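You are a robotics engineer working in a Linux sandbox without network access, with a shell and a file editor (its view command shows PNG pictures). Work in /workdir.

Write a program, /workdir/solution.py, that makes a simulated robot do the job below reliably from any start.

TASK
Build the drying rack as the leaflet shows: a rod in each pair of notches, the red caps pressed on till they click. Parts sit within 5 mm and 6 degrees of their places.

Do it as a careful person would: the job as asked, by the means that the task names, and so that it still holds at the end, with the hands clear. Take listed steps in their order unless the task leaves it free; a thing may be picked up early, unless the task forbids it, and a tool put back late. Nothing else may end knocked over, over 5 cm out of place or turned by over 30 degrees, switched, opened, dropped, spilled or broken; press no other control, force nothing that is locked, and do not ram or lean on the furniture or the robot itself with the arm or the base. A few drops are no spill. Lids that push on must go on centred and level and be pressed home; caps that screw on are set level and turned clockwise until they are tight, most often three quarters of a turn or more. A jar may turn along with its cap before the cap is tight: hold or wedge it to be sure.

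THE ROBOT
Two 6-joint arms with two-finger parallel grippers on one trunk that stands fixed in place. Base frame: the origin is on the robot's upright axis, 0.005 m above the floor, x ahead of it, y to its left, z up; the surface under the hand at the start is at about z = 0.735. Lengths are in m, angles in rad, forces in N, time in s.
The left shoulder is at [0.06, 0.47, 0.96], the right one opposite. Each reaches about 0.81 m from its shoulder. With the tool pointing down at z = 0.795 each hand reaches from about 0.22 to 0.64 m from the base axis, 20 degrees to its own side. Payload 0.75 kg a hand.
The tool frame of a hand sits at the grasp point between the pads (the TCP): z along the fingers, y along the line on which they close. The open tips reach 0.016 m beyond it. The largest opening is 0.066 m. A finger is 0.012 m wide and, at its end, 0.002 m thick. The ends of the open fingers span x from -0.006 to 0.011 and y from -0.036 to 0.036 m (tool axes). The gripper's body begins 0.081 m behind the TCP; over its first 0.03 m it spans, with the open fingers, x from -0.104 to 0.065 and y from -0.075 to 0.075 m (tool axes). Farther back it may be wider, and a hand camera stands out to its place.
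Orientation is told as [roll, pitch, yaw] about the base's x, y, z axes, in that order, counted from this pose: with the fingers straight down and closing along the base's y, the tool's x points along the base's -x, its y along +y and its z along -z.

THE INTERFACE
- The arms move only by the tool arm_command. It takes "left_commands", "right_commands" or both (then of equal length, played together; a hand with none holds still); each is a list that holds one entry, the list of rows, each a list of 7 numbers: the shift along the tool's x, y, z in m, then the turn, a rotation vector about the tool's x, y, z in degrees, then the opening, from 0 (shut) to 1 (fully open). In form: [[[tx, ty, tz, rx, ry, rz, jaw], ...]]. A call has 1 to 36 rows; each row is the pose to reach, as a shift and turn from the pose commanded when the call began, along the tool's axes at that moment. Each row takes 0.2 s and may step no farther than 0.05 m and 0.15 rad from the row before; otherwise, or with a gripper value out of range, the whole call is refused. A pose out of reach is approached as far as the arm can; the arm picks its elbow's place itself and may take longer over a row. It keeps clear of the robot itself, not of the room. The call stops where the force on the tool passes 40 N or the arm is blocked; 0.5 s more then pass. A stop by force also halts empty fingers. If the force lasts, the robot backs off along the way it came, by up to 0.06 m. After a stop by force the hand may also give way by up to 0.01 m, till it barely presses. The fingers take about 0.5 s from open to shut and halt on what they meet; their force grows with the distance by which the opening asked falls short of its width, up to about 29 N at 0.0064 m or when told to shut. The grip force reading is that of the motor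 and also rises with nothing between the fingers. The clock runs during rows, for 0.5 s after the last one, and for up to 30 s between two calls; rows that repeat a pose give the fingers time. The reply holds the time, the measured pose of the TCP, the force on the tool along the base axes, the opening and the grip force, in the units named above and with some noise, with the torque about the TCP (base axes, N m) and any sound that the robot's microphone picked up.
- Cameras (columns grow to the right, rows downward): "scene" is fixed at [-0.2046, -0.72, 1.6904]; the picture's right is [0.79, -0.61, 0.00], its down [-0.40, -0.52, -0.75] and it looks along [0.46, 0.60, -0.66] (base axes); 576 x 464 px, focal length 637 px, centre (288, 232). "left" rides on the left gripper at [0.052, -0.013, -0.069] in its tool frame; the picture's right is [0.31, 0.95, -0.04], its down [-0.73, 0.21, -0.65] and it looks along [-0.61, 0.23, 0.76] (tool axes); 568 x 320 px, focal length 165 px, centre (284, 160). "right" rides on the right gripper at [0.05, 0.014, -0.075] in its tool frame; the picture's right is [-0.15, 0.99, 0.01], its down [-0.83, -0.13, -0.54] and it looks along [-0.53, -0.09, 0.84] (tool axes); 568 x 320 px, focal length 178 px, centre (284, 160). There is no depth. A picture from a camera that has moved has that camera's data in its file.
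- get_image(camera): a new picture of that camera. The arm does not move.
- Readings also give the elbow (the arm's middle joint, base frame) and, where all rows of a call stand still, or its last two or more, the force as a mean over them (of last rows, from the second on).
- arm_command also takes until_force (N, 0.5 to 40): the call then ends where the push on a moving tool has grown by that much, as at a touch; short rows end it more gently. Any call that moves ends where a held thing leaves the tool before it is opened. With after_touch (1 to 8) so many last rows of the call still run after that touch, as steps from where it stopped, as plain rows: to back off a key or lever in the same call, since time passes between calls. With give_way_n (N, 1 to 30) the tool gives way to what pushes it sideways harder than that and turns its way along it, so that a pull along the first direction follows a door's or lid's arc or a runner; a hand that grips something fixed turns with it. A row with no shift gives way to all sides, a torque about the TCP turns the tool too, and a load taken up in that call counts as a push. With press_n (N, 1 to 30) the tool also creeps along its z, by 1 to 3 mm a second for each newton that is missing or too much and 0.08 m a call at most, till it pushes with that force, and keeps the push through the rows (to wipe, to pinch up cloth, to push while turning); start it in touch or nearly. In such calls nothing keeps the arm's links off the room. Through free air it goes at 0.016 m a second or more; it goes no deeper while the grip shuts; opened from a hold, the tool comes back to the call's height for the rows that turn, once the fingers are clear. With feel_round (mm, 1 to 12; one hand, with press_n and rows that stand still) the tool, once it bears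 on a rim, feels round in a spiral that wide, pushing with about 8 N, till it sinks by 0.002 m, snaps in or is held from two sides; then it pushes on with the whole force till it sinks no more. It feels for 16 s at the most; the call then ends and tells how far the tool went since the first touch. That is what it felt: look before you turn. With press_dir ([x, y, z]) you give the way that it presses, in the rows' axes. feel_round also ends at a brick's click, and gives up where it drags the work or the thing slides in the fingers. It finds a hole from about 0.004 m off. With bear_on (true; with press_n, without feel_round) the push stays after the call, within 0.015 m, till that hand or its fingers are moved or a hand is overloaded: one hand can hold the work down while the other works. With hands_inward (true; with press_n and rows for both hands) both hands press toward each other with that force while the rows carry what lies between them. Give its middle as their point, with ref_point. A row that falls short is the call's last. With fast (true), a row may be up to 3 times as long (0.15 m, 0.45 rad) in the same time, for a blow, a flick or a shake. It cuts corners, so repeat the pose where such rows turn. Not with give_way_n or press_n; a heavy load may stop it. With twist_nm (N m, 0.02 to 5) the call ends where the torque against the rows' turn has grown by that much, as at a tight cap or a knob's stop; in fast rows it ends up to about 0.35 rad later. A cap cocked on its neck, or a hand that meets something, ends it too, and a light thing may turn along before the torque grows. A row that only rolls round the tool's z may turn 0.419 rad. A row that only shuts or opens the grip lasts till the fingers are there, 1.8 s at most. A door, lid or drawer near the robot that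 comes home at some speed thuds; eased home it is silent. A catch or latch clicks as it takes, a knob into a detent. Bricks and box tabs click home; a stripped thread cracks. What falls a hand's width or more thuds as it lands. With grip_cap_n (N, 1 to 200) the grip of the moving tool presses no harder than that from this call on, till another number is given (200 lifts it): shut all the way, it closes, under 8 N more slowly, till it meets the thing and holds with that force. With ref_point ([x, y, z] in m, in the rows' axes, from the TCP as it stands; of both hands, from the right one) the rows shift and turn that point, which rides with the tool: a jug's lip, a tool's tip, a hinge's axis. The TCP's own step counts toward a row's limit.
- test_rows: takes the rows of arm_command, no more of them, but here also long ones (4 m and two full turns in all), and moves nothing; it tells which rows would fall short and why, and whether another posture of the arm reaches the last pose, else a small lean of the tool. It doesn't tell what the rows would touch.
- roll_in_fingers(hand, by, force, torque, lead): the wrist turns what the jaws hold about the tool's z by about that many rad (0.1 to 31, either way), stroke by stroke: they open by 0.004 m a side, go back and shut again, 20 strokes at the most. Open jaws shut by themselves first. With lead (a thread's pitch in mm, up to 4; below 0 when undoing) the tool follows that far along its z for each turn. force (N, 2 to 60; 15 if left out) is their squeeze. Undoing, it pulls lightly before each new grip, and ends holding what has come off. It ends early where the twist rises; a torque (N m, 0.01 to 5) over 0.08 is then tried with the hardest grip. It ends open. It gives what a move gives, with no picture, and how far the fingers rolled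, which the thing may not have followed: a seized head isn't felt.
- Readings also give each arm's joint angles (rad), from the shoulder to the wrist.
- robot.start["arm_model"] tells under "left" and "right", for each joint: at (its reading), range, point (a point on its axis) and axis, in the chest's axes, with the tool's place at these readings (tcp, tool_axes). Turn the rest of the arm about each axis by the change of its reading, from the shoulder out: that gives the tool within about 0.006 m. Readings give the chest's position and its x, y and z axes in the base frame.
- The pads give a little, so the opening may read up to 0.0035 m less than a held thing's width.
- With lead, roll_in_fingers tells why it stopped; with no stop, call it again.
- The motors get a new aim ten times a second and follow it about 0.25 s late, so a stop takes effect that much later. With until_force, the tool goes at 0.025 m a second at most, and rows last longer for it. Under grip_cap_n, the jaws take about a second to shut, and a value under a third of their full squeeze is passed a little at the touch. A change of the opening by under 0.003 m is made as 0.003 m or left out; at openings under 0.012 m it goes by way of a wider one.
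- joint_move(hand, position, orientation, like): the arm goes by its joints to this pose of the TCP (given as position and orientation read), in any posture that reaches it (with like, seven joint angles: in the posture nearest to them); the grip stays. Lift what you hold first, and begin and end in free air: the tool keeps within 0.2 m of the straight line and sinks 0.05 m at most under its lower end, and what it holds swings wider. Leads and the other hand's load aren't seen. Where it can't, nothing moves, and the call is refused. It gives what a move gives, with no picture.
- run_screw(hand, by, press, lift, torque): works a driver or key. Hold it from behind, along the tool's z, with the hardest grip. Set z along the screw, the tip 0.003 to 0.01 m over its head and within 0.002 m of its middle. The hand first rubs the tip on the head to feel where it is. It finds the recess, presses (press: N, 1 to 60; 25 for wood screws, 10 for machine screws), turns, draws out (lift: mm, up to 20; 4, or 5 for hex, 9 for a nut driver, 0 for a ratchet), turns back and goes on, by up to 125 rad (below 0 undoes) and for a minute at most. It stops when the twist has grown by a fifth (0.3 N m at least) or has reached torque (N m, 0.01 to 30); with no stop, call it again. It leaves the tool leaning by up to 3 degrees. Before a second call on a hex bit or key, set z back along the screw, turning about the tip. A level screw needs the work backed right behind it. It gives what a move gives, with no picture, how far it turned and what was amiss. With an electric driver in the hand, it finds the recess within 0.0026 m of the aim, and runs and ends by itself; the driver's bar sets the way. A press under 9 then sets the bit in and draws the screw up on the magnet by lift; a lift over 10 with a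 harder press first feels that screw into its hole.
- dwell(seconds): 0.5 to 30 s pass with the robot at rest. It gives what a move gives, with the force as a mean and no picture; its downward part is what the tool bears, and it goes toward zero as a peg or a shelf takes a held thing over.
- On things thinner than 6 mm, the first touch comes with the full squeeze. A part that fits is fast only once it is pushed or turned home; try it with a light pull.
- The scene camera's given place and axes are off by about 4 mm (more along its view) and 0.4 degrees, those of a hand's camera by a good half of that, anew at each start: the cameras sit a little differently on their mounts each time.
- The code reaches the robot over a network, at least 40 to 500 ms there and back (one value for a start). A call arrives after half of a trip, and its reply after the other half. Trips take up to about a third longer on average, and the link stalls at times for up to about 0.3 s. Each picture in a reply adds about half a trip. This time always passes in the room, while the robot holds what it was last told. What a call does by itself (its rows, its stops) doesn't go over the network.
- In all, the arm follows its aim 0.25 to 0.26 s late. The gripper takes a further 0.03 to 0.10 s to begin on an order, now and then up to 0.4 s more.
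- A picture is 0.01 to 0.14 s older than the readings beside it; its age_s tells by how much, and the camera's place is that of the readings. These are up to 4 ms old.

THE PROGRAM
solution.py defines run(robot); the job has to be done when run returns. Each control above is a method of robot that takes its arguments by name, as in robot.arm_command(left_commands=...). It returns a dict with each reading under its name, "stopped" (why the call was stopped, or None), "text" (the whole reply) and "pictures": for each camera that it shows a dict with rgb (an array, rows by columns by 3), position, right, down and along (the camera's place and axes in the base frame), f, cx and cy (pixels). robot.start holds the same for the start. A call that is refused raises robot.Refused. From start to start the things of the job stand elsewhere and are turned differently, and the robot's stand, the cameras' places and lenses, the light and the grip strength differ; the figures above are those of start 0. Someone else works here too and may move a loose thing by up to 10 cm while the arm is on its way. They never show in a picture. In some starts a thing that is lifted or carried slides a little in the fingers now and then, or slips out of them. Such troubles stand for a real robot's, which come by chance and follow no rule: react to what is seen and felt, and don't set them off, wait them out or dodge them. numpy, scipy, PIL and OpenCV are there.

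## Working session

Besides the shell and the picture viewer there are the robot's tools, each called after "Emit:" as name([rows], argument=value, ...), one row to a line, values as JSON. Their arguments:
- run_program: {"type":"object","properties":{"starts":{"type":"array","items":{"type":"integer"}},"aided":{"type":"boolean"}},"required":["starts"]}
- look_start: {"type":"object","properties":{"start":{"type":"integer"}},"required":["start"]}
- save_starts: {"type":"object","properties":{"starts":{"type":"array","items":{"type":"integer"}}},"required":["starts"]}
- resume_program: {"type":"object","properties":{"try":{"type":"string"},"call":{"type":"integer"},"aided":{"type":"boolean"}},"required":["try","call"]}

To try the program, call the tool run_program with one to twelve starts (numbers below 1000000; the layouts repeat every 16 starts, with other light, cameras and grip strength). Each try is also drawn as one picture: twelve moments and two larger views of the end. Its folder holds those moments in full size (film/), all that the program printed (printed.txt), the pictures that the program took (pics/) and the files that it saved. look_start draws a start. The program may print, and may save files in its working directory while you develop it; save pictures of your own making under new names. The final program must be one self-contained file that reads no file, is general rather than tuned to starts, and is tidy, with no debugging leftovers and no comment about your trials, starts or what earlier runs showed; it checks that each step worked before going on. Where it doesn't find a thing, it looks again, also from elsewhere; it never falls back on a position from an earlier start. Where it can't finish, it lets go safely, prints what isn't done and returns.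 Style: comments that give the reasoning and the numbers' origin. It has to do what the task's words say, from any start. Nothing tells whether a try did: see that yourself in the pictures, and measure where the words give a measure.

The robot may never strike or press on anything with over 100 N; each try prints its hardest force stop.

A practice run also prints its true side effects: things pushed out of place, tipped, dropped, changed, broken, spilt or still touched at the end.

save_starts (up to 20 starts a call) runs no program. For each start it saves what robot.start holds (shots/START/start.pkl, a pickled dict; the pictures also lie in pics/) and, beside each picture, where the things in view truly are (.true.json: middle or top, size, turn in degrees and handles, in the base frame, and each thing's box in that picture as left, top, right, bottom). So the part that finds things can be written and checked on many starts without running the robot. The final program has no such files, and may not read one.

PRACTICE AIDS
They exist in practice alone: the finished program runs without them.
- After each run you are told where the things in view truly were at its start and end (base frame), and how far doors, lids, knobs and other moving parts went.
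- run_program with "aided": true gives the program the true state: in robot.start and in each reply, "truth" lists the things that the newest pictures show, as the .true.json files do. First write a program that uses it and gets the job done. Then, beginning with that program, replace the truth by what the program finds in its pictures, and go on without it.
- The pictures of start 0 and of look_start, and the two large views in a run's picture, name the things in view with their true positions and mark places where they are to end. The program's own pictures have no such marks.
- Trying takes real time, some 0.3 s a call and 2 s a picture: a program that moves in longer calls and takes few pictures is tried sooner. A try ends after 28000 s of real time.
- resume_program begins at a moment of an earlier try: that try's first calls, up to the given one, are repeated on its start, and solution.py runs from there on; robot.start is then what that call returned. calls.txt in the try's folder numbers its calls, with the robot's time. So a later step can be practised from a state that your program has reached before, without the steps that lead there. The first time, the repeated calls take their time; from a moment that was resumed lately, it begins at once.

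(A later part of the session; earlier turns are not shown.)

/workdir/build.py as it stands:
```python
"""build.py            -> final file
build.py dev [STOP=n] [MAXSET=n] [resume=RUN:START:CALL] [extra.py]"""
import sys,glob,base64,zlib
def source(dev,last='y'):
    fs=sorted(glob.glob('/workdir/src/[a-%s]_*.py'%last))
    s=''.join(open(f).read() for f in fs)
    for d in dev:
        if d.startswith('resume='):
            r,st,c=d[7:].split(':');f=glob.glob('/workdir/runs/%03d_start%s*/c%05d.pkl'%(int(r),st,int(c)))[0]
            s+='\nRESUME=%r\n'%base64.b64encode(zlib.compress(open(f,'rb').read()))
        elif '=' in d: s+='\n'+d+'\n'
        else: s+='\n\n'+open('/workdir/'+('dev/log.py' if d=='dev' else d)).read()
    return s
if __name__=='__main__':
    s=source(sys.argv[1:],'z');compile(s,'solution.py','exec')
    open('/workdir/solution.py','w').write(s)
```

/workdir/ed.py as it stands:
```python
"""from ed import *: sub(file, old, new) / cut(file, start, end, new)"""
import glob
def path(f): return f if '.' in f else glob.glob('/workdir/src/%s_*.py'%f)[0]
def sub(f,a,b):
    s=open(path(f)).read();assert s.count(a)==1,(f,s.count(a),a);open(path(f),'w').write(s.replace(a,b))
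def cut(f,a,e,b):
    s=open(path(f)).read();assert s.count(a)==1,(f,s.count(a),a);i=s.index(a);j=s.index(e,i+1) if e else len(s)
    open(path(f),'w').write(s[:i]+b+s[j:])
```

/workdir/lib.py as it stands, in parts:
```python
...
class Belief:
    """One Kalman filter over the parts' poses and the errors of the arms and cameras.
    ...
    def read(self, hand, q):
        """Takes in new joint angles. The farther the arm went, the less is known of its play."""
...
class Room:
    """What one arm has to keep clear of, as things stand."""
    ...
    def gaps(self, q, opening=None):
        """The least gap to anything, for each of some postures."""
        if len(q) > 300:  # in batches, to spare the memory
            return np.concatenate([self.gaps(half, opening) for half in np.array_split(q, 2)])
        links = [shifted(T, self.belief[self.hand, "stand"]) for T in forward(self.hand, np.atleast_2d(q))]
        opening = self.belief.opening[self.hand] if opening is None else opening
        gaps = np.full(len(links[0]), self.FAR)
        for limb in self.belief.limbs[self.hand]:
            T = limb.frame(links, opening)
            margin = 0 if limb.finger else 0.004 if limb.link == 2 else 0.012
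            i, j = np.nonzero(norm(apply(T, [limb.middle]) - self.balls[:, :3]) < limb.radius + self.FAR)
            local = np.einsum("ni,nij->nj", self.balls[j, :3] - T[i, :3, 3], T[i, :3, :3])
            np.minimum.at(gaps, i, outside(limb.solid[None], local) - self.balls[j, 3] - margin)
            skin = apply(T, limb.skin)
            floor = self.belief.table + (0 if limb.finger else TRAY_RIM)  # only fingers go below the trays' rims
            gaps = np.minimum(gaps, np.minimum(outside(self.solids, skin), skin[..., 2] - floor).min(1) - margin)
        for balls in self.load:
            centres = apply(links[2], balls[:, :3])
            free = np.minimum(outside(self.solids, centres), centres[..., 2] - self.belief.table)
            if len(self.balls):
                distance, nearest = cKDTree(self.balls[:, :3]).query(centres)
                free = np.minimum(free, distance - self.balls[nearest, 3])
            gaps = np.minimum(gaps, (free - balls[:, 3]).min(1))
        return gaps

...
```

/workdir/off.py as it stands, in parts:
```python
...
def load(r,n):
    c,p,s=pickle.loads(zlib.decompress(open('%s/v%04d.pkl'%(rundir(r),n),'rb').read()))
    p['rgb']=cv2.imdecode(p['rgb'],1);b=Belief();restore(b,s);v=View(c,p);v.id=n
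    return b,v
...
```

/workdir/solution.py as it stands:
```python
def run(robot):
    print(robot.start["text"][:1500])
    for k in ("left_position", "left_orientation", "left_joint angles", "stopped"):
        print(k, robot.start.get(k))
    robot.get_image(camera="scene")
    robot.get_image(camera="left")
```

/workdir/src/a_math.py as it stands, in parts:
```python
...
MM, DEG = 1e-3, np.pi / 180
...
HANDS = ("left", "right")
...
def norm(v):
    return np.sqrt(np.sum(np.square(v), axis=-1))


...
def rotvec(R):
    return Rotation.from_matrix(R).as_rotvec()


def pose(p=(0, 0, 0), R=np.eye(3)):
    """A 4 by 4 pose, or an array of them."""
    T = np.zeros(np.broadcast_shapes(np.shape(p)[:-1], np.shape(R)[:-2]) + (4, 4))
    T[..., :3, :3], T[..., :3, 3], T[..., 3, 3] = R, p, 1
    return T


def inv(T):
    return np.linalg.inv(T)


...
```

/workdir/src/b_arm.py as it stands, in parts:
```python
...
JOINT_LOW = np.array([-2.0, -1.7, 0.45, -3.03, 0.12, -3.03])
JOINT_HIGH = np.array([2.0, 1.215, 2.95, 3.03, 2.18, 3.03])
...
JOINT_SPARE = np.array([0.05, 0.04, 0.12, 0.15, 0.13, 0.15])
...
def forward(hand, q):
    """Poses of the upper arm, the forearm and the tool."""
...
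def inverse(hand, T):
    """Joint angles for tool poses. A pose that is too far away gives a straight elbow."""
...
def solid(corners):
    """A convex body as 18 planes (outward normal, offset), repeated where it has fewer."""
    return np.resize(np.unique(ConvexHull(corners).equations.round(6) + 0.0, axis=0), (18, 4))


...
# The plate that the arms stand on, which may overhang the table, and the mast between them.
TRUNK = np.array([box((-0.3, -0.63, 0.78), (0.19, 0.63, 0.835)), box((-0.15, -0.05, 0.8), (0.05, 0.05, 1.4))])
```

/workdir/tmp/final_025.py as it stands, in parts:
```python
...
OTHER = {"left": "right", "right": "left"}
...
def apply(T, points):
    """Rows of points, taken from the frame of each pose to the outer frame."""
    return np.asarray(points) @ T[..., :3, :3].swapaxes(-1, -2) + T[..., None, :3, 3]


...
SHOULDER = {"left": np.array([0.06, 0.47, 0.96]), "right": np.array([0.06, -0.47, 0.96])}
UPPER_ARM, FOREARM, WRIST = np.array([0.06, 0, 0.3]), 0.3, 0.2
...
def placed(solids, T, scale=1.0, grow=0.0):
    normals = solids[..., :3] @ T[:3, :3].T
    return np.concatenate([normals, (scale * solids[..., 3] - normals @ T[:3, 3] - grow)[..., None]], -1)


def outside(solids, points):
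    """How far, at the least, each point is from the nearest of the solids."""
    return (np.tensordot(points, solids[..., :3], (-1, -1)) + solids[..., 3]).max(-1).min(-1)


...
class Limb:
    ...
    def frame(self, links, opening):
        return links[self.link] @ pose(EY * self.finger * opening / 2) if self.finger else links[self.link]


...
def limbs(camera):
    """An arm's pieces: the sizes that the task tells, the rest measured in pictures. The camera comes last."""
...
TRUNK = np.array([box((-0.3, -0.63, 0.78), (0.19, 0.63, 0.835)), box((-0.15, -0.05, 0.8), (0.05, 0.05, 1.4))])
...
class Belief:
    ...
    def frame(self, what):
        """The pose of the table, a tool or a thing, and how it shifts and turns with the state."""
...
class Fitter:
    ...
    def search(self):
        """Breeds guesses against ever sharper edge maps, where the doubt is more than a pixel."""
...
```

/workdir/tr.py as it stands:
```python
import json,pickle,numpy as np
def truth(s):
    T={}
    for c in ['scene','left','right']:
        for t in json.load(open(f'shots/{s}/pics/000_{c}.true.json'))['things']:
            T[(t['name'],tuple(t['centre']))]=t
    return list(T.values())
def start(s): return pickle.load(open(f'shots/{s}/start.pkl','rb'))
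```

```bash
cd /workdir && cat src/g_looking.py
```

```text
# ---------------------------------------------------------------- looking

class Eyes:
    """Takes the pictures, and brings the cameras to where they see well."""

    TRUSTED = 0.45  # a fit with less support is taken to have missed

    def __init__(self, robot, belief, arms):
        self.robot, self.belief, self.arms = robot, belief, arms
        self.last = {camera: View(camera, robot.get_image(camera=camera)["pictures"][camera])
                     for camera in (*HANDS, "scene")}
        belief.mount["scene"] = self.last["scene"].given
        for hand in HANDS:
            belief.mount[hand] = inv(arms.read_pose(hand)) @ self.last[hand].given
            belief.limbs[hand] = limbs(belief.mount[hand][:3, 3])

    def snap(self, camera):
        self.last[camera].maps.clear()  # they are large, and can be drawn anew
        view = self.last[camera] = View(camera, self.robot.get_image(camera=camera)["pictures"][camera])
        self.recall(view)
        return view

    def recall(self, view):
        """A hand camera's place tells where its arm read to be."""
        if view.camera in HANDS:
            self.belief.read(view.camera, inverse(view.camera, view.given @ inv(self.belief.mount[view.camera])))

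    def study(self, view, things):
        """Fits the things one by one, so that each narrows the search for the next. Gives those in sight."""
        belief, fits = self.belief, {}
        for thing in things:
            fit = Fitter(belief, view, thing).run()
            if not fit or fit.length < 20:
                continue
            if fit.support < 0.6 and fit.share > 0.35:
                P = belief.P.copy()
                belief.unsettle(thing, 3)
                moved = Fitter(belief, view, thing).run()
                if moved and moved.share > 0.35 and moved.support > max(0.58, fit.support + 0.15):
                    fit = moved
                else:
                    belief.P = P
            fits[thing] = fit
            if fit.support > self.TRUSTED:
                belief.learn(*fit.update)
        return fits

    def look(self, camera, things):
        """The support that a new picture gives to each of the things that should be in it."""
        if not any(Fitter(self.belief, self.last[camera], thing).choose_visible() for thing in things):
            return {}
        return {thing: fit.support for thing, fit in self.study(self.snap(camera), things).items()}

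    def vantage(self, hand, points, things, near=0.14, bonus=None):
        """Takes the free hand to where its camera sees most of the points. False if there is no such place."""
        belief, n = self.belief, 6000
        mount = belief.mount[hand]
        sight = unit(np.c_[DICE.normal(size=(n, 2)), -0.25 - abs(DICE.normal(size=n))])
        distance = near + 0.3 * DICE.random(n) ** 2
        eyes = points.mean(0) - sight * distance[:, None]
        # In the tool's axes the clear part of the picture lies ahead of and between the fingertips.
        clear = np.c_[DICE.uniform(-0.6, -0.05, n), DICE.uniform(-0.3, 0.3, n), np.ones(n)]
        R = axes_along(sight, DICE.normal(size=(n, 3))) @ axes_along(clear, EX).swapaxes(1, 2)
        tools = pose(eyes - R @ mount[:3, 3], R)
        q = inverse(hand, tools)
        keep = in_range(q) & in_workspace(tools) & (tools[:, 2, 3] > belief.table + 0.07)
        tools, q, eyes, sight, distance = (a[keep] for a in (tools, q, eyes, sight, distance))
        local = apply(inv(tools), points)
        fingers = np.array([placed(limb.solid, limb.frame([pose()] * 3, Arms.FULL_OPENING), 1, 2 * MM)
                            for limb in belief.limbs[hand] if limb.finger])
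        framed = (self.last[hand].shows(apply(inv(mount), local), 14)
                  & ~hidden(fingers, mount[:3, 3], local.reshape(-1, 3)).reshape(local.shape[:2]))
        ease = -1.5 * distance - 0.04 * abs(q - belief.posture(hand)).max(1) - 0.05 * strain(q)
        ease += bonus(q, sight) if bonus else 0
        room, rated = Room(belief, hand), []
        plate = belief.solids(thing for thing in belief.known() if thing is belief.base)[:1]
        order = np.argsort(-framed.mean(1) - ease)[:500]
        for i in order[room.gaps(q[order], Arms.FULL_OPENING) > 0.03][:30]:
            # Wooden parts show best against the base or, seen from the side, against the room.
            plain = hidden(plate, eyes[i], 8 * points - 7 * eyes[i]) | (unit(points - eyes[i])[:, 2] > -0.4)
            shown = framed[i] & ~hidden(belief.screens(hand, things, q[i]), eyes[i], points)
            share = np.mean(shown * (0.8 + 0.2 * plain))
            rated += [(share + ease[i], i)] if share > 0.2 else []
        for _, i in sorted(rated, reverse=True)[:3]:
            try:
                self.arms.travel(hand, tools[i])
                self.arms.grip(hand, Arms.FULL_OPENING)
                return True
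            except Setback:
                continue
        return False

    def stand_aside(self, hand):
        """Takes an arm back, out of the other one's way and out of the scene camera's view of the table."""
        belief = self.belief
        table = np.mgrid[0.22:0.72:12j, -0.58:0.58:24j, 0.76:0.76:1j].reshape(3, -1).T
        q = np.array([(pan, lift, bend, 0, np.pi - lift - bend, belief.posture(hand)[5].clip(-2.5, 2.5))
                      for pan in np.linspace(-1.5, 1.5, 13)
                      for lift, bend in ((-0.9, 2.5), (-0.4, 2.05), (0, 1.7), (0.5, 1.1))])
        tools = shifted(forward(hand, q)[2], belief[hand, "stand"])
        cost = [hidden(np.concatenate(belief.arm_solids(hand, 3 * MM, posture)), belief.mount["scene"][:3, 3],
                       table).mean() for posture in q] + 0.006 * norm(q - belief.posture(hand))
        cost += (Room(belief, hand).gaps(q) < 0.035) | (abs(abs(tools[:, 1, 3]) - 0.58) > 0.24)
        if norm(q[cost.argmin()] - belief.posture(hand)) > 0.1:
            self.arms.travel(hand, tools[cost.argmin()])

    def overview(self):
        for hand in sorted(HANDS, key=lambda hand: len(self.belief.on(hand)) + 1.5 * DICE.random()):
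            self.stand_aside(hand)
        return self.snap("scene")

    def free_hands(self, point):
        """The hands that hold nothing, the nearer one to a point first."""
        free = [hand for hand in HANDS if not self.belief.on(hand)]
        return sorted(free, key=lambda hand: norm(point - SHOULDER[hand]))

    def close_view(self, points, things=(), slant=0.0, near=0.15):
        """A picture of some points from about above, by the nearer free hand. None if neither gets there."""
        wish = unit(slant * np.r_[unit(DICE.normal(size=2)), 0] - EZ)
        for hand in self.free_hands(points.mean(0)):
            self.stand_aside(OTHER[hand])
            if self.vantage(hand, points, things, near, lambda q, sight: 0.7 * sight @ wish):
                return self.snap(hand)
        return None

    def confirm(self, thing, least):
        """Whether one of three close pictures gives a thing that much support. In the rack it may be hidden in all."""
        self.belief.unsettle(thing)
        covered = built_in = thing.parent is self.belief.base
        for _ in range(3):
            view = self.close_view(self.belief.landmarks(thing), [thing], 0.8)
            fit = view and self.study(view, dict.fromkeys([self.belief.base, thing])).get(thing)
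            if fit and fit.support > least and (built_in or fit.weakest > 0.25):
                return True
            covered &= not fit
        return covered

    def inspect(self, cap):
        """Looks closely at a loose cap. How it lies hardly shows from afar, and it may stand hard by the tray's rim."""
        belief = self.belief
        view = self.close_view(belief.middle(cap) + np.c_[0.025 * circle(12), np.zeros(12)], [cap], 0.25, 0.1)
        belief.unsettle(cap)
        fit = view and self.study(view, [cap]).get(cap)
        if not fit:
            return
        T, place = belief.where(cap), pose(np.r_[belief.middle(cap)[:2], belief.table + 0.02])
        if fit.support < 0.75:
            cap.parent = None
            better = [rival for rival in sightings(belief, view, cap, [place]) if rival.support > fit.support + 0.07]
            fit = max([fit, *better], key=lambda fit: fit.support)
            belief.put(cap, "table", fit.pose if better else T, spread(1.5, 2))
        if fit.support < 0.55:
            raise Setback("the cap isn't where it was seen", cap)
        cap.rims = rims_beside(belief, view, cap)

    def seek(self, kinds, patience):
        """Finds missing parts by following the best hint that any picture gave, until so many in a row led nowhere.

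        The scene camera only gives hints: from there a post is seven pixels wide. Where there are no good ones,
        the table is gone over patch by patch.
        """
        belief, view, in_vain = self.belief, self.last["scene"], -1
        patch = np.c_[0.09 * circle(8), np.zeros(8)] + np.r_[DICE.uniform(-0.05, 0.05, 2), belief.table + 0.03]
        hints = [(0.85, kind, patch + (x, y, 0))
                 for y in (0.1, -0.1, -0.3, -0.5, 0.3, 0.5) for x in (0.33, 0.55) for kind in kinds]
        visited = np.zeros((0, 3))

        def promise(hint):
            worth, kind, points = hint
            core = np.r_[points.mean(0), 0.003][None]
            taken = len(points) > len(patch) and any(apart(core, belief.balls(other)) < 0 for other in belief.known())
            return worth - 0.3 * np.sum(norm(visited - core[:, :3]) < 0.03) - 9 * (taken or not belief.missing(kind))

        while True:
            known = len(belief.known())
            for kind in kinds if view else ():
                fits = find(belief, view, kind, 1.2 if "rail" in kind else 1.1)
                hints += [(merit(fit), kind, belief.landmarks(Thing(kind), fit.pose)) for fit in fits]
            in_vain = in_vain + 1 if known == len(belief.known()) else 0
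            if in_vain == patience or not any(belief.missing(kind) for kind in kinds):
                return
            points = max(hints, key=promise)[2]
            visited = np.r_[visited, [points.mean(0)]]
            view = self.close_view(points, slant=0.3)
            if view:
                self.study(view, [thing for thing in belief.known() if norm(belief.middle(thing) - visited[-1]) < 0.25])

    def find_base(self):
        belief = self.belief
        belief.base.parent = None
        find(belief, self.overview(), "base", 1)
        for y in (0, 0.25, -0.25):
            if not belief.base.parent and (view := self.close_view(np.c_[0.15 * circle(8) + (0.48, y), [0.9] * 8])):
                find(belief, view, "base", 1)
        if not belief.base.parent:
            raise Setback("the base isn't to be seen")
        if not len(belief.leaflet):
            # The leaflet stands behind the base, roughly square to it, and leans back; this slab is in front of it.
            B = belief.where(belief.base)
            facing = pose(B[:3, 3], rot(0.6 * wrap(heading(B[:3, 1]), np.pi) * EZ))
            slab = box((0, -0.22, 0.06), (0.1, 0.22, 0.4))
            belief.leaflet = placed(slab[None], facing @ pose(0.17 * EX, rot(35 * DEG * EY)))

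    def calibrate(self):
        """Each camera looks at the base out of very different postures, which tells the arm's errors apart."""
        belief, base = self.belief, self.belief.base
        belief.x, belief.P = np.zeros(len(belief.x)), np.diag(belief.prior ** 2)
        self.find_base()
        views = [self.last["scene"]]
        points = apply(belief.where(base), base.shape.edges[::40, :3])
        for hand in HANDS:
            postures = [belief.posture(hand)]

            def novelty(q, _):
                return 0.4 * norm((q[:, None] - postures) * (1, 1, 1, 1, 1.5, 0.6)).min(1).clip(0, 1.5)

            for _ in range(6):
                if self.vantage(hand, points, [base], 0.2, novelty):
                    postures.append(belief.posture(hand))
                    views.append(self.snap(hand))
                    self.study(views[-1], [base])
            self.stand_aside(hand)
        views.append(self.snap("scene"))
        first, last = (Fitter(belief, view, base).run() for view in (views[0], views[-1]))
        if first and last and abs(first.support - last.support) > 0.15:
            raise Setback("the base was moved meanwhile")
        # The first fits were reckoned about poses that were degrees off, so all are gone through once more.
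        now, agreed = dict(belief.reading), []
        belief.P = np.diag(belief.prior ** 2)
        belief.unsettle(base, 4)
        for view in views:
            self.recall(view)
            agreed += [view.camera for fit in self.study(view, [base]).values() if fit.support > self.TRUSTED]
        for hand in HANDS:
            belief.read(hand, now[hand])
        if min(agreed.count(hand) for hand in HANDS) < 4:
            raise Setback("the pictures of the base don't agree")
```

```bash
cd /workdir && cat src/a_math.py src/b_arm.py > solution.py && cat >> solution.py <<'EOF'

def run(robot):
    import pickle
    out = []
    rng = np.random.default_rng(1)
    for k in range(900):
        hand = HANDS[k % 2]
        R = Rotation.from_euler("xyz", robot.start[hand + "_orientation"]).as_matrix()
        T0 = pose(robot.start[hand + "_position"], R @ np.diag([-1.0, 1, -1]))
        q0 = inverse(hand, T0)
        while True:
            q = rng.uniform(JOINT_LOW + 0.3 * JOINT_SPARE, JOINT_HIGH - 0.3 * JOINT_SPARE)
            T = forward(hand, q)[2]
            if T[0, 3] > 0.1 and abs(T[1, 3]) < 0.75 and 0.75 < T[2, 3] < 1.35:
                Q = np.linspace(q0, q, 25)[1:]
                steps = inv(T0) @ forward(hand, Q)[2]
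                rv = rotvec(steps[:, :3, :3])
                if norm(rv).max() < 2.9:
                    break
        rows = np.c_[steps[:, :3, 3], rv / DEG, np.ones(len(steps))].round(6)
        try:
            r = robot.test_rows(**{hand + "_commands": [rows.tolist()]})
            text = r["text"]
        except robot.Refused as e:
            text = "REFUSED " + str(e)
        out.append((hand, Q, text))
    pickle.dump(out, open("probe.pkl", "wb"))
    print(len(out))
EOF
OMP_NUM_THREADS=1 python -c "import solution"
```

```text
(no output)
```

Emit:
resume_program(try="026_start176", call=1)

```text
start 176: the program ran to its end; ended at 262 s after 900 calls; force stops 0; side effects: none; picture: runs/028_start176/film.png
truly, at the start (base frame, m): drying rack base middle [0.42, 0.141, 0.756], turned -74.0 degrees; wooden rack post middle [0.628, -0.138, 0.754], turned -168.0 degrees; wooden rack post middle [0.593, -0.145, 0.754], turned -168.0 degrees; wooden rack post middle [0.558, -0.152, 0.754], turned -168.0 degrees; wooden rack post middle [0.523, -0.159, 0.754], turned -168.0 degrees; teal notched rail middle [0.483, -0.165, 0.75], turned -168.0 degrees; teal notched rail middle [0.406, -0.186, 0.75], turned -169.0 degrees; wooden drying rod middle [0.306, 0.532, 0.753], turned 105.0 degrees; wooden drying rod middle [0.314, 0.503, 0.753], turned -75.0 degrees; wooden drying rod middle [0.321, 0.474, 0.753], turned -75.0 degrees; wooden drying rod middle [0.329, 0.445, 0.753], turned -75.0 degrees; yellow notched rail middle [0.37, -0.188, 0.75], turned -168.0 degrees; yellow notched rail middle [0.445, -0.172, 0.75], turned -168.0 degrees; wooden drying rod middle [0.337, 0.416, 0.753], turned -75.0 degrees; wooden drying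 rod middle [0.345, 0.387, 0.753], turned -75.0 degrees; wooden drying rod middle [0.352, 0.358, 0.753], turned -75.0 degrees
truly, at the end (base frame, m): drying rack base middle [0.42, 0.141, 0.756], turned -74.0 degrees; wooden rack post middle [0.628, -0.138, 0.754], turned -168.0 degrees; wooden rack post middle [0.593, -0.145, 0.754], turned -168.0 degrees; wooden rack post middle [0.558, -0.152, 0.754], turned -168.0 degrees; wooden rack post middle [0.523, -0.159, 0.754], turned -168.0 degrees; teal notched rail middle [0.483, -0.165, 0.75], turned -168.0 degrees; teal notched rail middle [0.406, -0.186, 0.75], turned -169.0 degrees; wooden drying rod middle [0.306, 0.532, 0.753], turned 105.0 degrees; wooden drying rod middle [0.314, 0.503, 0.753], turned -75.0 degrees; wooden drying rod middle [0.321, 0.474, 0.753], turned -75.0 degrees; wooden drying rod middle [0.329, 0.445, 0.753], turned -75.0 degrees; yellow notched rail middle [0.37, -0.188, 0.75], turned -168.0 degrees; yellow notched rail middle [0.445, -0.172, 0.75], turned -168.0 degrees; wooden drying rod middle [0.337, 0.416, 0.753], turned -75.0 degrees; wooden drying rod middle [0.345, 0.387, 0.753], turned -75.0 degrees; wooden drying rod middle [0.352, 0.358, 0.753], turned -75.0 degrees
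900
```

```bash
cd /workdir && cp tmp/final_025.py solution.py && cat > tmp/an.py <<'EOF'
import sys,pickle,re,collections,glob; sys.path.insert(0,'tmp')
from final_025 import *
out=pickle.load(open(glob.glob('runs/028_start176/**/probe.pkl',recursive=True)[0],'rb'))
c=collections.Counter(re.sub(r'[-\d.]+','#',t)[:230] for _,_,t in out)
for t,n in c.most_common(8): print(n,repr(t))
k=0
for h,Q,t in out:
    if 'body' in t and k<5: print(t[:500]);k+=1
EOF
OMP_NUM_THREADS=1 python tmp/an.py
```

```text
727 'every row is in reach'
9 "right hand would fall short: row #, # (row #: the arm would meet the robot's body; short by # m and # rad; no clear posture reaches the last pose from here; it does with the tool turned by [#, #, #] rad about the base axes)"
7 "right hand would fall short: row #, #, #, #, # (row #: the arm would meet the robot's body; short by # m and # rad; no clear posture reaches the last pose from here)"
7 "left hand would fall short: row #, # (row #: the arm would meet the robot's body; short by # m and # rad; no clear posture reaches the last pose from here; it does with the tool turned by [#, #, #] rad about the base axes)"
7 "left hand would fall short: row # (row #: the arm would meet the robot's body; short by # m and # rad; no clear posture reaches the last pose from here; it does with the tool turned by [#, #, #] rad about the base axes)"
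5 "right hand would fall short: row # (row #: the arm would meet the robot's body; short by # m and # rad; no clear posture reaches the last pose from here; it does with the tool turned by [#, #, #] rad about the base axes)"
5 "right hand would fall short: row # (row #: the arm can't take that pose from this posture; short by # m and # rad; another posture of the arm reaches the last pose)"
5 "left hand would fall short: row #, #, #, # (row #: the arm would meet the robot's body; short by # m and # rad; no clear posture reaches the last pose from here; it does with the tool turned by [#, #, #] rad about the base axes)"
right hand would fall short: row 24 (row 24: the arm would meet the robot's body; short by 0.011 m and 0.017 rad; no clear posture reaches the last pose from here; it does with the tool turned by [0.07, 0.0, -0.262] rad about the base axes)
right hand would fall short: row 11, 12, 13, 14, 15, 16, 17, 18, 19, 20, 21, 22, 23, 24 (row 11: the arm would meet the robot's body; short by 0.028 m and 0.105 rad; no clear posture reaches the last pose from here)
left hand would fall short: row 15, 16, 17, 18, 19, 20, 21, 22, 23, 24 (row 15: the arm would meet the robot's body; short by 0.005 m and 0.035 rad; no clear posture reaches the last pose from here)
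right hand would fall short: row 10, 11, 12, 13, 14, 15, 16, 17, 18, 19, 20, 21, 22, 23, 24 (row 10: the arm would meet the robot's body; short by 0.005 m and 0.017 rad; no clear posture reaches the last pose from here)
left hand would fall short: row 23, 24 (row 23: the arm would meet the robot's body; short by 0.005 m and 0.035 rad; no clear posture reaches the last pose from here)
```

```bash
cd /workdir && cat > tmp/an2.py <<'EOF'
import sys,pickle,re,collections,glob; sys.path.insert(0,'tmp')
from final_025 import *
np.set_printoptions(precision=2,suppress=True,linewidth=150)
out=pickle.load(open(glob.glob('runs/028_start176/**/probe.pkl',recursive=True)[0],'rb'))
L={'left':limbs(np.array([0.052,-0.013,-0.069])),'right':limbs(np.array([0.05,0.014,-0.075]))}
q0={h:2*Q[0]-Q[1] for h,Q,_ in out[:2]}
def sol(h,q): 
    links=forward(h,q); return np.array([placed(l.solid,l.frame(links,0.066)) for l in L[h]])
oth={h:sol(OTHER[h],q0[OTHER[h]]) for h in HANDS}
def feats(h,q):
    links=forward(h,q)
    skins=[apply(l.frame(links,0.066),l.skin) for l in L[h]]
    m=[0 if l.finger else 0.004 if l.link==2 else 0.012 for l in L[h]]
    trunk=min(outside(TRUNK,s).min()-k for s,k in zip(skins,m))
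    other=min(outside(oth[h],s).min()-k for s,k in zip(skins,m))
    g=np.concatenate([s for s,l in zip(skins,L[h]) if l.link==2])
    upper=outside(sol(h,q)[:1],g).min()
    g2=np.concatenate([s for s,l in zip(skins[2:],L[h][2:])])-SHOULDER[h]
    ped=np.maximum(norm(g2[:,:2]),g2[:,2]).min()
    rad=UPPER_ARM[0]*np.cos(q[1])+0.3*np.sin(q[1])+0.3*np.sin(q[1]+q[2])
    return trunk,other,upper,ped,rad
good=[];bad=[]
for h,Q,t in out:
    m=re.search(r'\(row (\d+): ([^;]*)',t)
    n=int(m[1])-1 if m else len(Q)
    good+=[feats(h,q) for q in Q[max(0,n-6):n]]
    if m: bad.append((feats(h,Q[n]),h,Q[n],m[2][8:30]))
good=np.array(good)
print(len(bad),'bad; unexplained by trunk/other<0.01:')
for f,h,q,w in sorted(bad,key=lambda b:b[0][4]):
    if min(f[:2])>0.008: print(np.round(np.array(f)*1000),h[0],q,w)
print('good minima',np.round(np.percentile(good,[0,0.2,1,5],axis=0)*1000))
EOF
OMP_NUM_THREADS=1 python tmp/an2.py
```

```text
173 bad; unexplained by trunk/other<0.01:
[ 84. 560.  45.  81. -75.] r [ 1.51 -1.56  2.4  -0.5   1.72  2.38] would meet the robot's
[ 87. 301. 111. 147. -56.] l [ 0.   -1.48  2.4   0.51  1.2   0.57] would meet the robot's
[ 90. 305.  56. 103. -38.] l [-0.75 -1.4   2.37  0.78  1.91  0.73] would meet the robot's
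[ 88. 288.  64.  87. -37.] l [-0.96 -1.44  2.44  0.34  1.44 -2.19] would meet the robot's
[130. 492. 154. 379. -32.] r [-0.33 -0.59  0.87  0.49  1.51  0.23] can't take that pose f
[130. 433. 137. 378. -29.] r [-0.26 -0.59  0.89  1.03  1.84  1.1 ] can't take that pose f
[115. 230. 171. 306. -24.] l [ 0.8  -0.9   1.51 -1.3   1.87  0.52] at its end (1 is at th
[ 85. 218.  87. 111. -21.] l [ 0.08 -1.52  2.68 -1.67  0.83 -1.42] would meet the robot's
[127. 476. 155. 363. -18.] r [ 1.59 -0.65  1.04 -0.64  1.93  0.71] can't take that pose f
[102. 209. 174. 223. -18.] l [ 1.14 -1.14  2.02 -2.06  1.85 -0.74] at its end (1 is at th
[132. 446. 113. 384. -18.] r [-0.33 -0.54  0.83  1.07  1.94  1.49] at its end (1 is at th
[116. 395. 209. 309. -17.] r [-0.82 -0.88  1.5   0.32  1.67 -0.83] can't take that pose f
[ 86. 572.  63. 110. -17.] r [ 0.82 -1.5   2.69 -1.69  1.89  0.05] would meet the robot's
[ 83. 271.  17.  80. -17.] l [-1.52 -1.57  2.8   1.14  1.61 -1.91] would meet the robot's
[117. 255. 209. 314. -16.] l [ 0.49 -0.85  1.45 -1.04  1.58  0.61] can't take that pose f
[132. 429. 111. 387. -16.] r [-0.7  -0.53  0.81  1.41  1.91 -0.47] at its end (1 is at th
[ 67. 260.  97. 103. -16.] r [-1.67 -1.5   2.7   2.2   1.07 -1.55] would meet the robot's
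[ 90. 227. 139. 140. -14.] l [-0.73 -1.41  2.54 -1.38  0.5   1.16] would meet the robot's
[112. 443. 181. 284. -13.] r [-0.24 -0.95  1.66  0.88  1.81 -0.51] at its end (1 is at th
[ 89. 229. 117. 126. -13.] l [-0.63 -1.43  2.6  -1.23  0.36  1.46] would meet the robot's
[122. 283. 198. 344. -13.] l [ 0.7  -0.74  1.24  1.36  1.44  0.83] can't take that pose f
[126. 457. 169. 356. -11.] r [-0.25 -0.67  1.12  0.82  1.77 -0.35] at its end (1 is at th
[103. 236. 186. 223. -11.] l [-1.15 -1.12  2.01  0.18  1.29  1.14] can't take that pose f
[101. 416. 160. 209. -10.] r [-0.6  -1.17  2.11  0.79  1.42 -2.3 ] at its end (1 is at th
[ 98. 524. 190. 192. -10.] r [-0.06 -1.23  2.24 -0.09  0.58  0.38] can't take that pose f
[116. 305. 191. 305. -10.] l [-1.07 -0.87  1.52  0.78  1.77 -1.44] can't take that pose f
[ 92. 395. 139. 143.  -9.] r [-0.74 -1.36  2.49  2.23  0.96 -2.1 ] can't take that pose f
[101. 502. 196. 206.  -9.] r [ 0.5  -1.17  2.13 -0.7   0.94 -1.1 ] can't take that pose f
[ 91. 260. 126. 144.  -8.] l [-1.44 -1.37  2.53  1.47  1.12 -2.6 ] can't take that pose f
[102. 276. 150. 175.  -6.] l [ 0.55 -1.15  2.1  -0.43  1.56 -0.2 ] can't take that pose f
[ 88. 255.  61.  82.  -6.] l [-0.88 -1.46  2.72  1.16  1.2   0.08] would meet the robot's
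[106. 438. 196. 243.  -5.] r [-0.21 -1.06  1.92  0.92  1.48 -0.66] at its end (1 is at th
[102. 427. 199. 215.  -4.] r [-0.25 -1.15  2.11  1.35  1.17 -1.83] at its end (1 is at th
[ 91. 290. 121. 133.  -4.] l [ 0.67 -1.39  2.59  0.64  0.63 -0.89] can't take that pose f
[ 99. 290. 184. 193.  -3.] l [ 0.07 -1.22  2.26 -0.01  0.45  0.46] can't take that pose f
[ 97. 433. 128. 163.  -2.] r [ 0.66 -1.25  2.32  0.48  1.23 -0.48] can't take that pose f
[ 98. 323. 184. 183.  -2.] l [-1.25 -1.23  2.27  2.17  1.76 -0.85] at its end (1 is at th
[103. 314. 212. 227.  -1.] l [ 0.23 -1.12  2.07 -0.06  0.76 -0.28] can't take that pose f
[108. 544. 204. 259.  -1.] r [ 0.84 -1.02  1.86 -1.35  1.64  0.64] can't take that pose f
[102. 208. 217. 215.  -1.] l [ 1.12 -1.14  2.11 -1.16  1.1   0.47] can't take that pose f
[ 97. 466. 135. 151.  -1.] r [ 0.78 -1.26  2.35 -0.19  1.03 -0.87] can't take that pose f
[119. 256. 211. 323.  -1.] l [-1.29 -0.8   1.42  0.35  1.7   0.61] can't take that pose f
[ 92. 490.  79.  97.  -1.] r [ 0.29 -1.36  2.57 -0.01  0.88  1.31] can't take that pose f
[110. 323. 219. 269.  -1.] l [-0.04 -0.98  1.79  0.4   1.2  -1.21] can't take that pose f
[ 89. 458.  89. 112.  -0.] r [ 0.14 -1.42  2.71  1.79  0.44  0.03] would meet the robot's
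[100. 424. 187. 198.   0.] r [ 0.75 -1.18  2.2   0.49  0.55  1.06] can't take that pose f
[100. 421. 203. 198.   1.] r [-0.62 -1.18  2.2  -0.49  0.37  0.44] can't take that pose f
[ 97. 274. 107. 133.   1.] l [ 0.75 -1.26  2.37 -0.3   1.24  0.87] can't take that pose f
[104. 271. 201. 224.   2.] l [ 0.72 -1.11  2.06 -0.46  0.9   1.3 ] can't take that pose f
[110. 495. 202. 260.   2.] r [ 0.4  -0.98  1.79 -0.34  1.5  -1.53] can't take that pose f
[ 97. 483. 106. 120.   2.] r [ 0.64 -1.25  2.35  0.09  1.25  2.03] can't take that pose f
[ 91. 410. 107. 130.   2.] r [-0.13 -1.37  2.62  1.86  1.21  0.43] would meet the robot's
[101. 522. 191. 203.   3.] r [ 0.51 -1.17  2.2  -1.4   0.79  0.11] can't take that pose f
[ 88. 324.  47.  75.   4.] l [ 0.19 -1.46  2.86  0.99  1.13 -0.97] would meet the robot's
[ 98. 542.  91. 126.   6.] r [ 0.78 -1.23  2.34 -0.64  1.57  1.33] can't take that pose f
[ 91. 410.  97. 127.   6.] r [-0.72 -1.38  2.67  1.57  1.14 -2.71] would meet the robot's
[119. 513. 167. 320.   6.] r [ 1.38 -0.8   1.44 -0.97  1.91  1.99] at its end (1 is at th
[109. 537. 219. 256.   7.] r [ 0.73 -1.01  1.87 -1.05  1.42  0.38] can't take that pose f
[ 92. 413.  86. 113.  12.] r [-0.65 -1.36  2.72  2.32  1.38 -1.7 ] would meet the robot's
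[ 45. 256.  18.  40.  68.] l [ 0.32 -0.95  2.91 -0.64  1.07  1.33] would meet the robot's
[ 86. 416.   0.  43.  89.] r [ 0.47 -0.91  2.75  0.71  1.2   2.76] would meet the robot's
[ 22. 406.  47.  47. 113.] r [ 1.36 -0.69  2.8  -0.14  0.91 -1.08] would meet the robot's
[125. 369. -14.  37. 120.] r [-1.33 -0.68  2.76  0.71  2.13 -1.88] would meet the robot's
[105. 428. -15.  29. 148.] r [-1.62 -0.46  2.75  0.52  1.99 -1.56] would meet the robot's
[ 12. 245.  32.  81. 166.] l [-0.22 -0.08  2.77 -1.03  1.22 -0.92] would meet the robot's
[ 26. 536.  17.  81. 168.] r [-1.24  0.22  2.77  1.07  1.57 -2.19] would meet the robot's
[ 18. 454.  30.  81. 190.] r [-0.29  0.03  2.7   0.93  1.39  1.09] would meet the robot's
[ 37. 322.  14.  75. 213.] l [ 0.99  0.1   2.62 -0.66  1.7   0.84] would meet the robot's
[ 21. 257.  55.  91. 221.] l [-0.01  0.31  2.59 -0.82  1.51  0.12] would meet the robot's
[ 14. 271.  31.  96. 227.] l [ 0.05  0.43  2.55  0.8   1.81 -0.62] would meet the robot's
[ 27. 310.  39.  91. 270.] l [ 0.71  0.2   2.41 -0.33  1.73  0.96] would meet the robot's
good minima [[-62. -26.  -6.  22. -96.]
 [-57. -21.  14.  46. -39.]
 [-23. -11.  30.  70.  -0.]
 [  6.  20.  69. 101.  38.]]
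```

```bash
cd /workdir && cp -r src tmp/src_025 && cat > e1.py <<'EOF'
from ed import *
sub('b','''TRUNK = np.array([box((-0.3, -0.63, 0.78), (0.19, 0.63, 0.835)), box((-0.15, -0.05, 0.8), (0.05, 0.05, 1.4))])
''','''TRUNK = np.array([box((-0.3, -0.63, 0.78), (0.19, 0.63, 0.835)), box((-0.15, -0.05, 0.8), (0.05, 0.05, 1.4))])
# An arm's foot, from its shoulder: as wide as the space that the robot won't let its own gripper into.
FOOT = solid([(r * np.cos(a), r * np.sin(a), z) for r, z in ((0.105, -0.13), (0.075, 0.05))
              for a in np.arange(8) * np.pi / 4])[None]
''')
sub('f','''        gaps = np.full(len(links[0]), self.FAR)
        for limb in self.belief.limbs[self.hand]:
''','''        upper_arm, from_shoulder = self.belief.limbs[self.hand][0].solid[None], inv(links[0])

        def to_own_arm(points):
            return np.minimum(outside(FOOT, points - SHOULDER[self.hand]),
                              outside(upper_arm, apply(from_shoulder, points)))

        # Over the shoulder's upright axis a pose no longer tells which way the arm faces. So the wrist stays
        # in front of that axis, as if a wall stood there, 30 mm out.
        wrist = apply(links[2], [-WRIST * EZ])[:, 0] - links[0][:, :3, 3]
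        gaps = np.minimum(np.cross(wrist, links[0][:, :3, 1])[:, 2] - 0.03, self.FAR)
        for limb in self.belief.limbs[self.hand]:
''')
sub('f','''skin[..., 2] - floor).min(1) - margin)
''','''skin[..., 2] - floor).min(1) - margin)
            if limb.link == 2:
                gaps = np.minimum(gaps, to_own_arm(skin).min(1) - margin)
''')
sub('f','''            free = np.minimum(outside(self.solids, centres), centres[..., 2] - self.belief.table)
''','''            free = np.min([outside(self.solids, centres), centres[..., 2] - self.belief.table, to_own_arm(centres)], 0)
''')
EOF
python e1.py && python build.py && awk 'length>120' solution.py | wc -l && cat > tmp/an3.py <<'EOF'
import sys,pickle,re,glob,types; sys.path.insert(0,'.')
from solution import *
np.set_printoptions(precision=2,suppress=True,linewidth=150)
out=pickle.load(open(glob.glob('runs/028_start176/**/probe.pkl',recursive=True)[0],'rb'))
b=Belief()
b.limbs={'left':limbs(np.array([0.052,-0.013,-0.069])),'right':limbs(np.array([0.05,0.014,-0.075]))}
for h,Q,_ in out[:2]: b.read(h,2*Q[0]-Q[1]); b.opening[h]=0.066
rooms={h:Room(b,h) for h in HANDS}
bad=[];good=[]
for h,Q,t in out:
    m=re.search(r'\(row (\d+): ([^;]*)',t); n=int(m[1])-1 if m else len(Q)
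    g=rooms[h].gaps(Q)
    good+=list(g[:n])
    if m: bad.append((g[n],h,Q[n],m[2]))
bad.sort(key=lambda x:-x[0])
for x in bad[:8]: print(round(x[0]*1000),*x[1:])
good=np.array(good);print(len(good),(good<0).mean(),(good<0.025).mean())
EOF
OMP_NUM_THREADS=1 python tmp/an3.py; cat t_plan.py
```

```text
0
6 right [-1.01  0.43  2.62  0.95  1.49 -1.9 ] the arm would meet the robot's body
5 left [ 0.05  0.43  2.55  0.8   1.81 -0.62] the arm would meet the robot's body
3 left [-0.6  -0.1   2.56  0.04  1.07  0.74] the arm would meet the robot's body
1 left [-0.01  0.31  2.59 -0.82  1.51  0.12] the arm would meet the robot's body
1 left [ 0.71  0.2   2.41 -0.33  1.73  0.96] the arm would meet the robot's body
0 left [ 1.15  0.03  2.5  -0.27  1.26  0.04] the arm would meet the robot's body
0 left [-0.26  0.51  2.69  0.95  1.65 -2.31] the arm would meet the robot's body
-3 left [ 0.99  0.1   2.62 -0.66  1.7   0.84] the arm would meet the robot's body
20687 0.04935466718228839 0.10397834388746556
"""feasibility of all plans from the true layouts"""
from off import *
def world(s):
    b,V=fresh(start(s));T=truth(s);tb=[t for t in T if 'base' in t['name']][0];k=tb['size'][0]/.29
    b.x[b.slot['scale']]=np.log(k);b.x[b.slot['table']]=tb['foot_top_z'][0]-.738;z=spread(.1,.01)
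    for t in T:
        kind=[n for n in KIT if all(w in t['name'].split() for w in n.split())][0];th=b.missing(kind)[0];R=rot(t['yaw']*DEG*EZ);c=np.array(t['centre'])
        if kind in('post','rod'): R=R@rot(90*DEG*EX)*1;R=R@rot(np.pi*EX) if kind=='post' else R;P=pose(c-(kind=='post')*.098*k*R[:,2],R)
        else:
            if 'rail' in kind: R=R@rot(90*DEG*EZ)
            P=pose([*c[:2],t['foot_top_z'][0]],R)
        b.put(th,'table',P,z)
    rods=sorted([t for t in b.known() if t.kind=='rod'],key=lambda t:b.middle(t)[1])
    b.put(b.missing('rod')[0],'table',shifted(b.where(rods[-1]),b.middle(rods[-1])-b.middle(rods[-2])),z)
    ps=sorted([t for t in b.known() if t.kind=='post' or 'rail' in t.kind],key=lambda t:b.middle(t)[0]);a,e=b.middle(ps[0]),b.middle(ps[-1]);n=np.cross(unit((e-a)*[1,1,0]),EZ)
    for f in (0,.4,.75,1): p=a+f*(e-a)+n*.125*k;b.put(b.missing('cap')[0],'table',pose([*p[:2],b.table+.005]),z)
    return b
def descr(H):
    return 'at%s z%s x%s'%((apply(H,[PAD])[0]/MM).round().astype(int),H[:3,2].round(1),H[:3,0].round(1))
if __name__=='__main__':
  for s in map(int,sys.argv[1:]):
    b=world(s);j=Job.__new__(Job);j.belief=b;j.steps=rack(b);j.seats=sum(j.steps,[]);t0=time.time()
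    j.grips={k:Grips(b,k) for k in list(KIT)[1:]};o='%d %s'%(s,b.where(b.base)[:2,3]);last=None
    while (seat:=j.next_seat()):
        part=j.choose(seat);g=j.grips[part.kind]
        stops=[Seat("cap", [(rail, (x, 0, TOOTH))]) for x in (-36,0,36) for rail in j.seats if part.kind == "cap" and rail.kind == "yellow rail"]
        p=Plan(b,g,part,seat,stops);c,h,H=p.picking();w=h[0]
        while c<np.inf and stops and len(w)<8:
            part.parent,part.local=h,inv(H);_,pl,_=p.setting()
            if pl is seat: break
            b.put(part,'table',pl.pose(b),spread(0,0));_,h,H=p.picking();w+='_'+h[0]
        if c<np.inf:
            part.parent,part.local=h,inv(H)
            while p.passing().min()<p.setting()[0]:
                try: X,H=p.meeting()
                except Setback: w+='!';break
                h=OTHER[h];part.parent,part.local=h,inv(H);w+=h[0]
            if 'rail' in part.kind: w+='(%s%d)'%('side' if abs(H[2,1])>.5 else 'top' if apply(H,[PAD])[0,2]<.014 else 'sh',apply(H,[PAD])[0,0]/MM)
            if 'post' in part.kind: w+='(%d%s)'%(apply(H,[PAD])[0,2]/MM,'v^'[int(H[2,0]>0)])
        o+=(' | ' if part.kind!=last else ' ')+'%s%.1f'%(w,c);last=part.kind
        b.put(part,b.base,seat.pose(b),spread(0,0));seat.part=part;seat.checks=2
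    print(o,'%.0fs'%(time.time()-t0),flush=True)
print('MB',__import__('resource').getrusage(0).ru_maxrss//1000)
```

```bash
cd /workdir && head -12 off.py; (OMP_NUM_THREADS=1 timeout 560 python t_plan.py 0 1 2 3 4 5 6 7 > tmp/pn_a.txt 2>&1 &  OMP_NUM_THREADS=1 timeout 560 python t_plan.py 8 9 10 11 12 13 14 15 > tmp/pn_b.txt 2>&1; wait); cat tmp/pn_a.txt tmp/pn_b.txt | sed 's/([^)]*)//g'
```

```text
import build
open('/workdir/lib.py','w').write(build.source([]))
import lib
from lib import *
from mont import mont
from tr import truth,start
import pickle,time,sys,glob
np.set_printoptions(precision=2,suppress=True,linewidth=200)
def rd(r,h): return pose(r[h+'_position'],Rotation.from_euler('xyz',r[h+'_orientation']).as_matrix()@np.diag([-1.,1,-1]))
def fresh(S):
    b=Belief();V={c:View(c,S['pictures'][c]) for c in('scene','left','right')}
    b.mount['scene']=V['scene'].given
0 [0.42 0.14] | r1.7 rl4.5 r2.0 r3.3 | rl5.6 rl3.9 | l1.6 l1.5 l1.7 l1.6 | r1.4 rl3.5 | r2.2 r_l5.7 r1.7 r_l5.4 | l1.6 l1.7 l1.6 l1.7 57s
1 [0.52 0.03] | rl3.7 r1.5 r1.9 r1.5 | rl3.7 r4.3 | l1.6 l1.5 l1.4 l1.3 | rl3.5 r1.2 | r_l5.6 r1.5 r_l5.0 r1.5 | l1.5 l1.5 l1.3 l1.3 43s
2 [0.4  0.17] | r1.8 rl4.6 r2.2 r4.5 | lr4.3 rl3.9 | l1.7 l1.7 l1.6 l1.7 | r1.6 rl3.5 | r4.5 r_l5.8 r1.7 r_l5.5 | l1.7 l1.8 l1.4 l1.4 52s
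3 [ 0.48 -0.1 ] | r1.6 r1.4 r1.4 r1.3 | rl3.6 r1.3 | l1.8 l1.6 l1.5 l1.3 | rl3.7 r1.2 | r_l5.1 r1.3 r1.3 r1.2 | l1.8 l1.5 l1.4 l1.7 45s
4 [ 0.52 -0.  ] | rl3.7 r1.4 r1.6 r1.3 | rl3.9 r1.9 | l1.7 l1.6 l1.3 l1.3 | rl3.6 r1.2 | r_l5.7 r1.6 r_l5.0 r1.5 | l1.5 l1.5 l1.2 l1.2 42s
5 [ 0.57 -0.06] | rl3.7 r1.4 r1.2 r1.1 | rl3.7 r3.1 | lr3.4 l2.0 l1.7 l1.6 | rl3.7 r1.2 | r_l7.9 r1.5 r2.0 r1.4 | lr3.5 l1.8 l1.7 l1.3 36s
6 [ 0.51 -0.05] | r2.0 r1.5 r1.6 r1.3 | rl4.6 r1.5 | l1.8 l1.8 l1.5 l1.5 | rl3.6 r1.1 | r_l6.5 r1.8 r2.3 r1.7 | l1.9 l1.8 l1.5 l1.3 46s
7 [ 0.48 -0.  ] | r1.7 r2.8 r2.5 r5.1 | r3.1 rl3.8 | l2.0 l1.9 l1.8 l1.9 | r1.5 r2.9 | r1.7 r_l5.6 r1.6 r1.7 | l1.9 l2.0 l1.8 l1.7 47s
MB 153
8 [ 0.56 -0.14] | r1.8 r1.5 r1.6 r1.3 | rl5.0 r1.5 | lr3.7 lr3.7 l2.2 l1.8 | rl4.6 r1.2 | r_r6.5 r1.6 r2.2 r1.6 | lr3.6 lr3.7 l2.1 l1.8 40s
9 [0.49 0.06] | r1.5 rl3.8 r1.6 r1.7 | r4.2 rl3.9 | l1.7 l1.4 l1.5 l1.5 | r1.4 rl3.5 | r1.8 r_l5.8 r1.6 r_l5.2 | l1.6 l1.6 l1.5 l1.9 48s
10 [0.53 0.05] | r1.9 rl4.2 r2.5 r2.9 | r3.8 rl3.7 | l1.8 l1.8 l1.6 l1.5 | r1.7 rl3.5 | r_r5.9 r_l5.6 r1.5 r2.1 | l1.8 l1.9 l1.5 l1.5 39s
11 [0.46 0.  ] | r1.5 r1.9 r1.7 r2.2 | r1.8 rl4.0 | l1.9 l2.0 l1.7 l1.6 | r1.2 rl3.4 | r1.7 r_l5.8 r1.6 r1.7 | l1.8 l1.9 l1.6 l1.4 50s
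12 [0.52 0.  ] | rl3.6 r1.5 r1.7 r2.0 | rl3.9 r2.8 | l1.7 l1.6 l1.2 l1.4 | rl3.7 r1.2 | r_l5.6 r1.5 r_l4.8 r1.4 | l1.4 l1.5 l1.3 l1.2 40s
13 [0.57 0.03] | r2.6 rl4.6 r2.5 r4.4 | r4.3 rl3.6 | l2.0 l2.0 l1.7 l1.7 | r1.7 rl3.5 | r_r6.1 r_l6.1 r1.6 r_r5.4 | l1.9 l1.8 l1.7 l1.5 31s
14 [ 0.55 -0.03] | rl3.6 r1.4 r1.6 r1.2 | rl3.8 r3.3 | l1.9 l1.6 l1.4 l1.2 | rl3.5 r1.2 | r_l7.3 r1.4 r3.8 r1.3 | l1.8 l1.6 l1.4 l1.8 39s
15 [ 0.5  -0.12] | r1.7 r1.5 r1.7 r1.5 | rl3.8 r1.6 | lr3.5 l2.1 l1.7 l1.5 | rl3.8 r1.1 | r4.4 r1.6 r1.8 r1.7 | l2.6 l1.9 l1.7 l1.6 47s
MB 153
```

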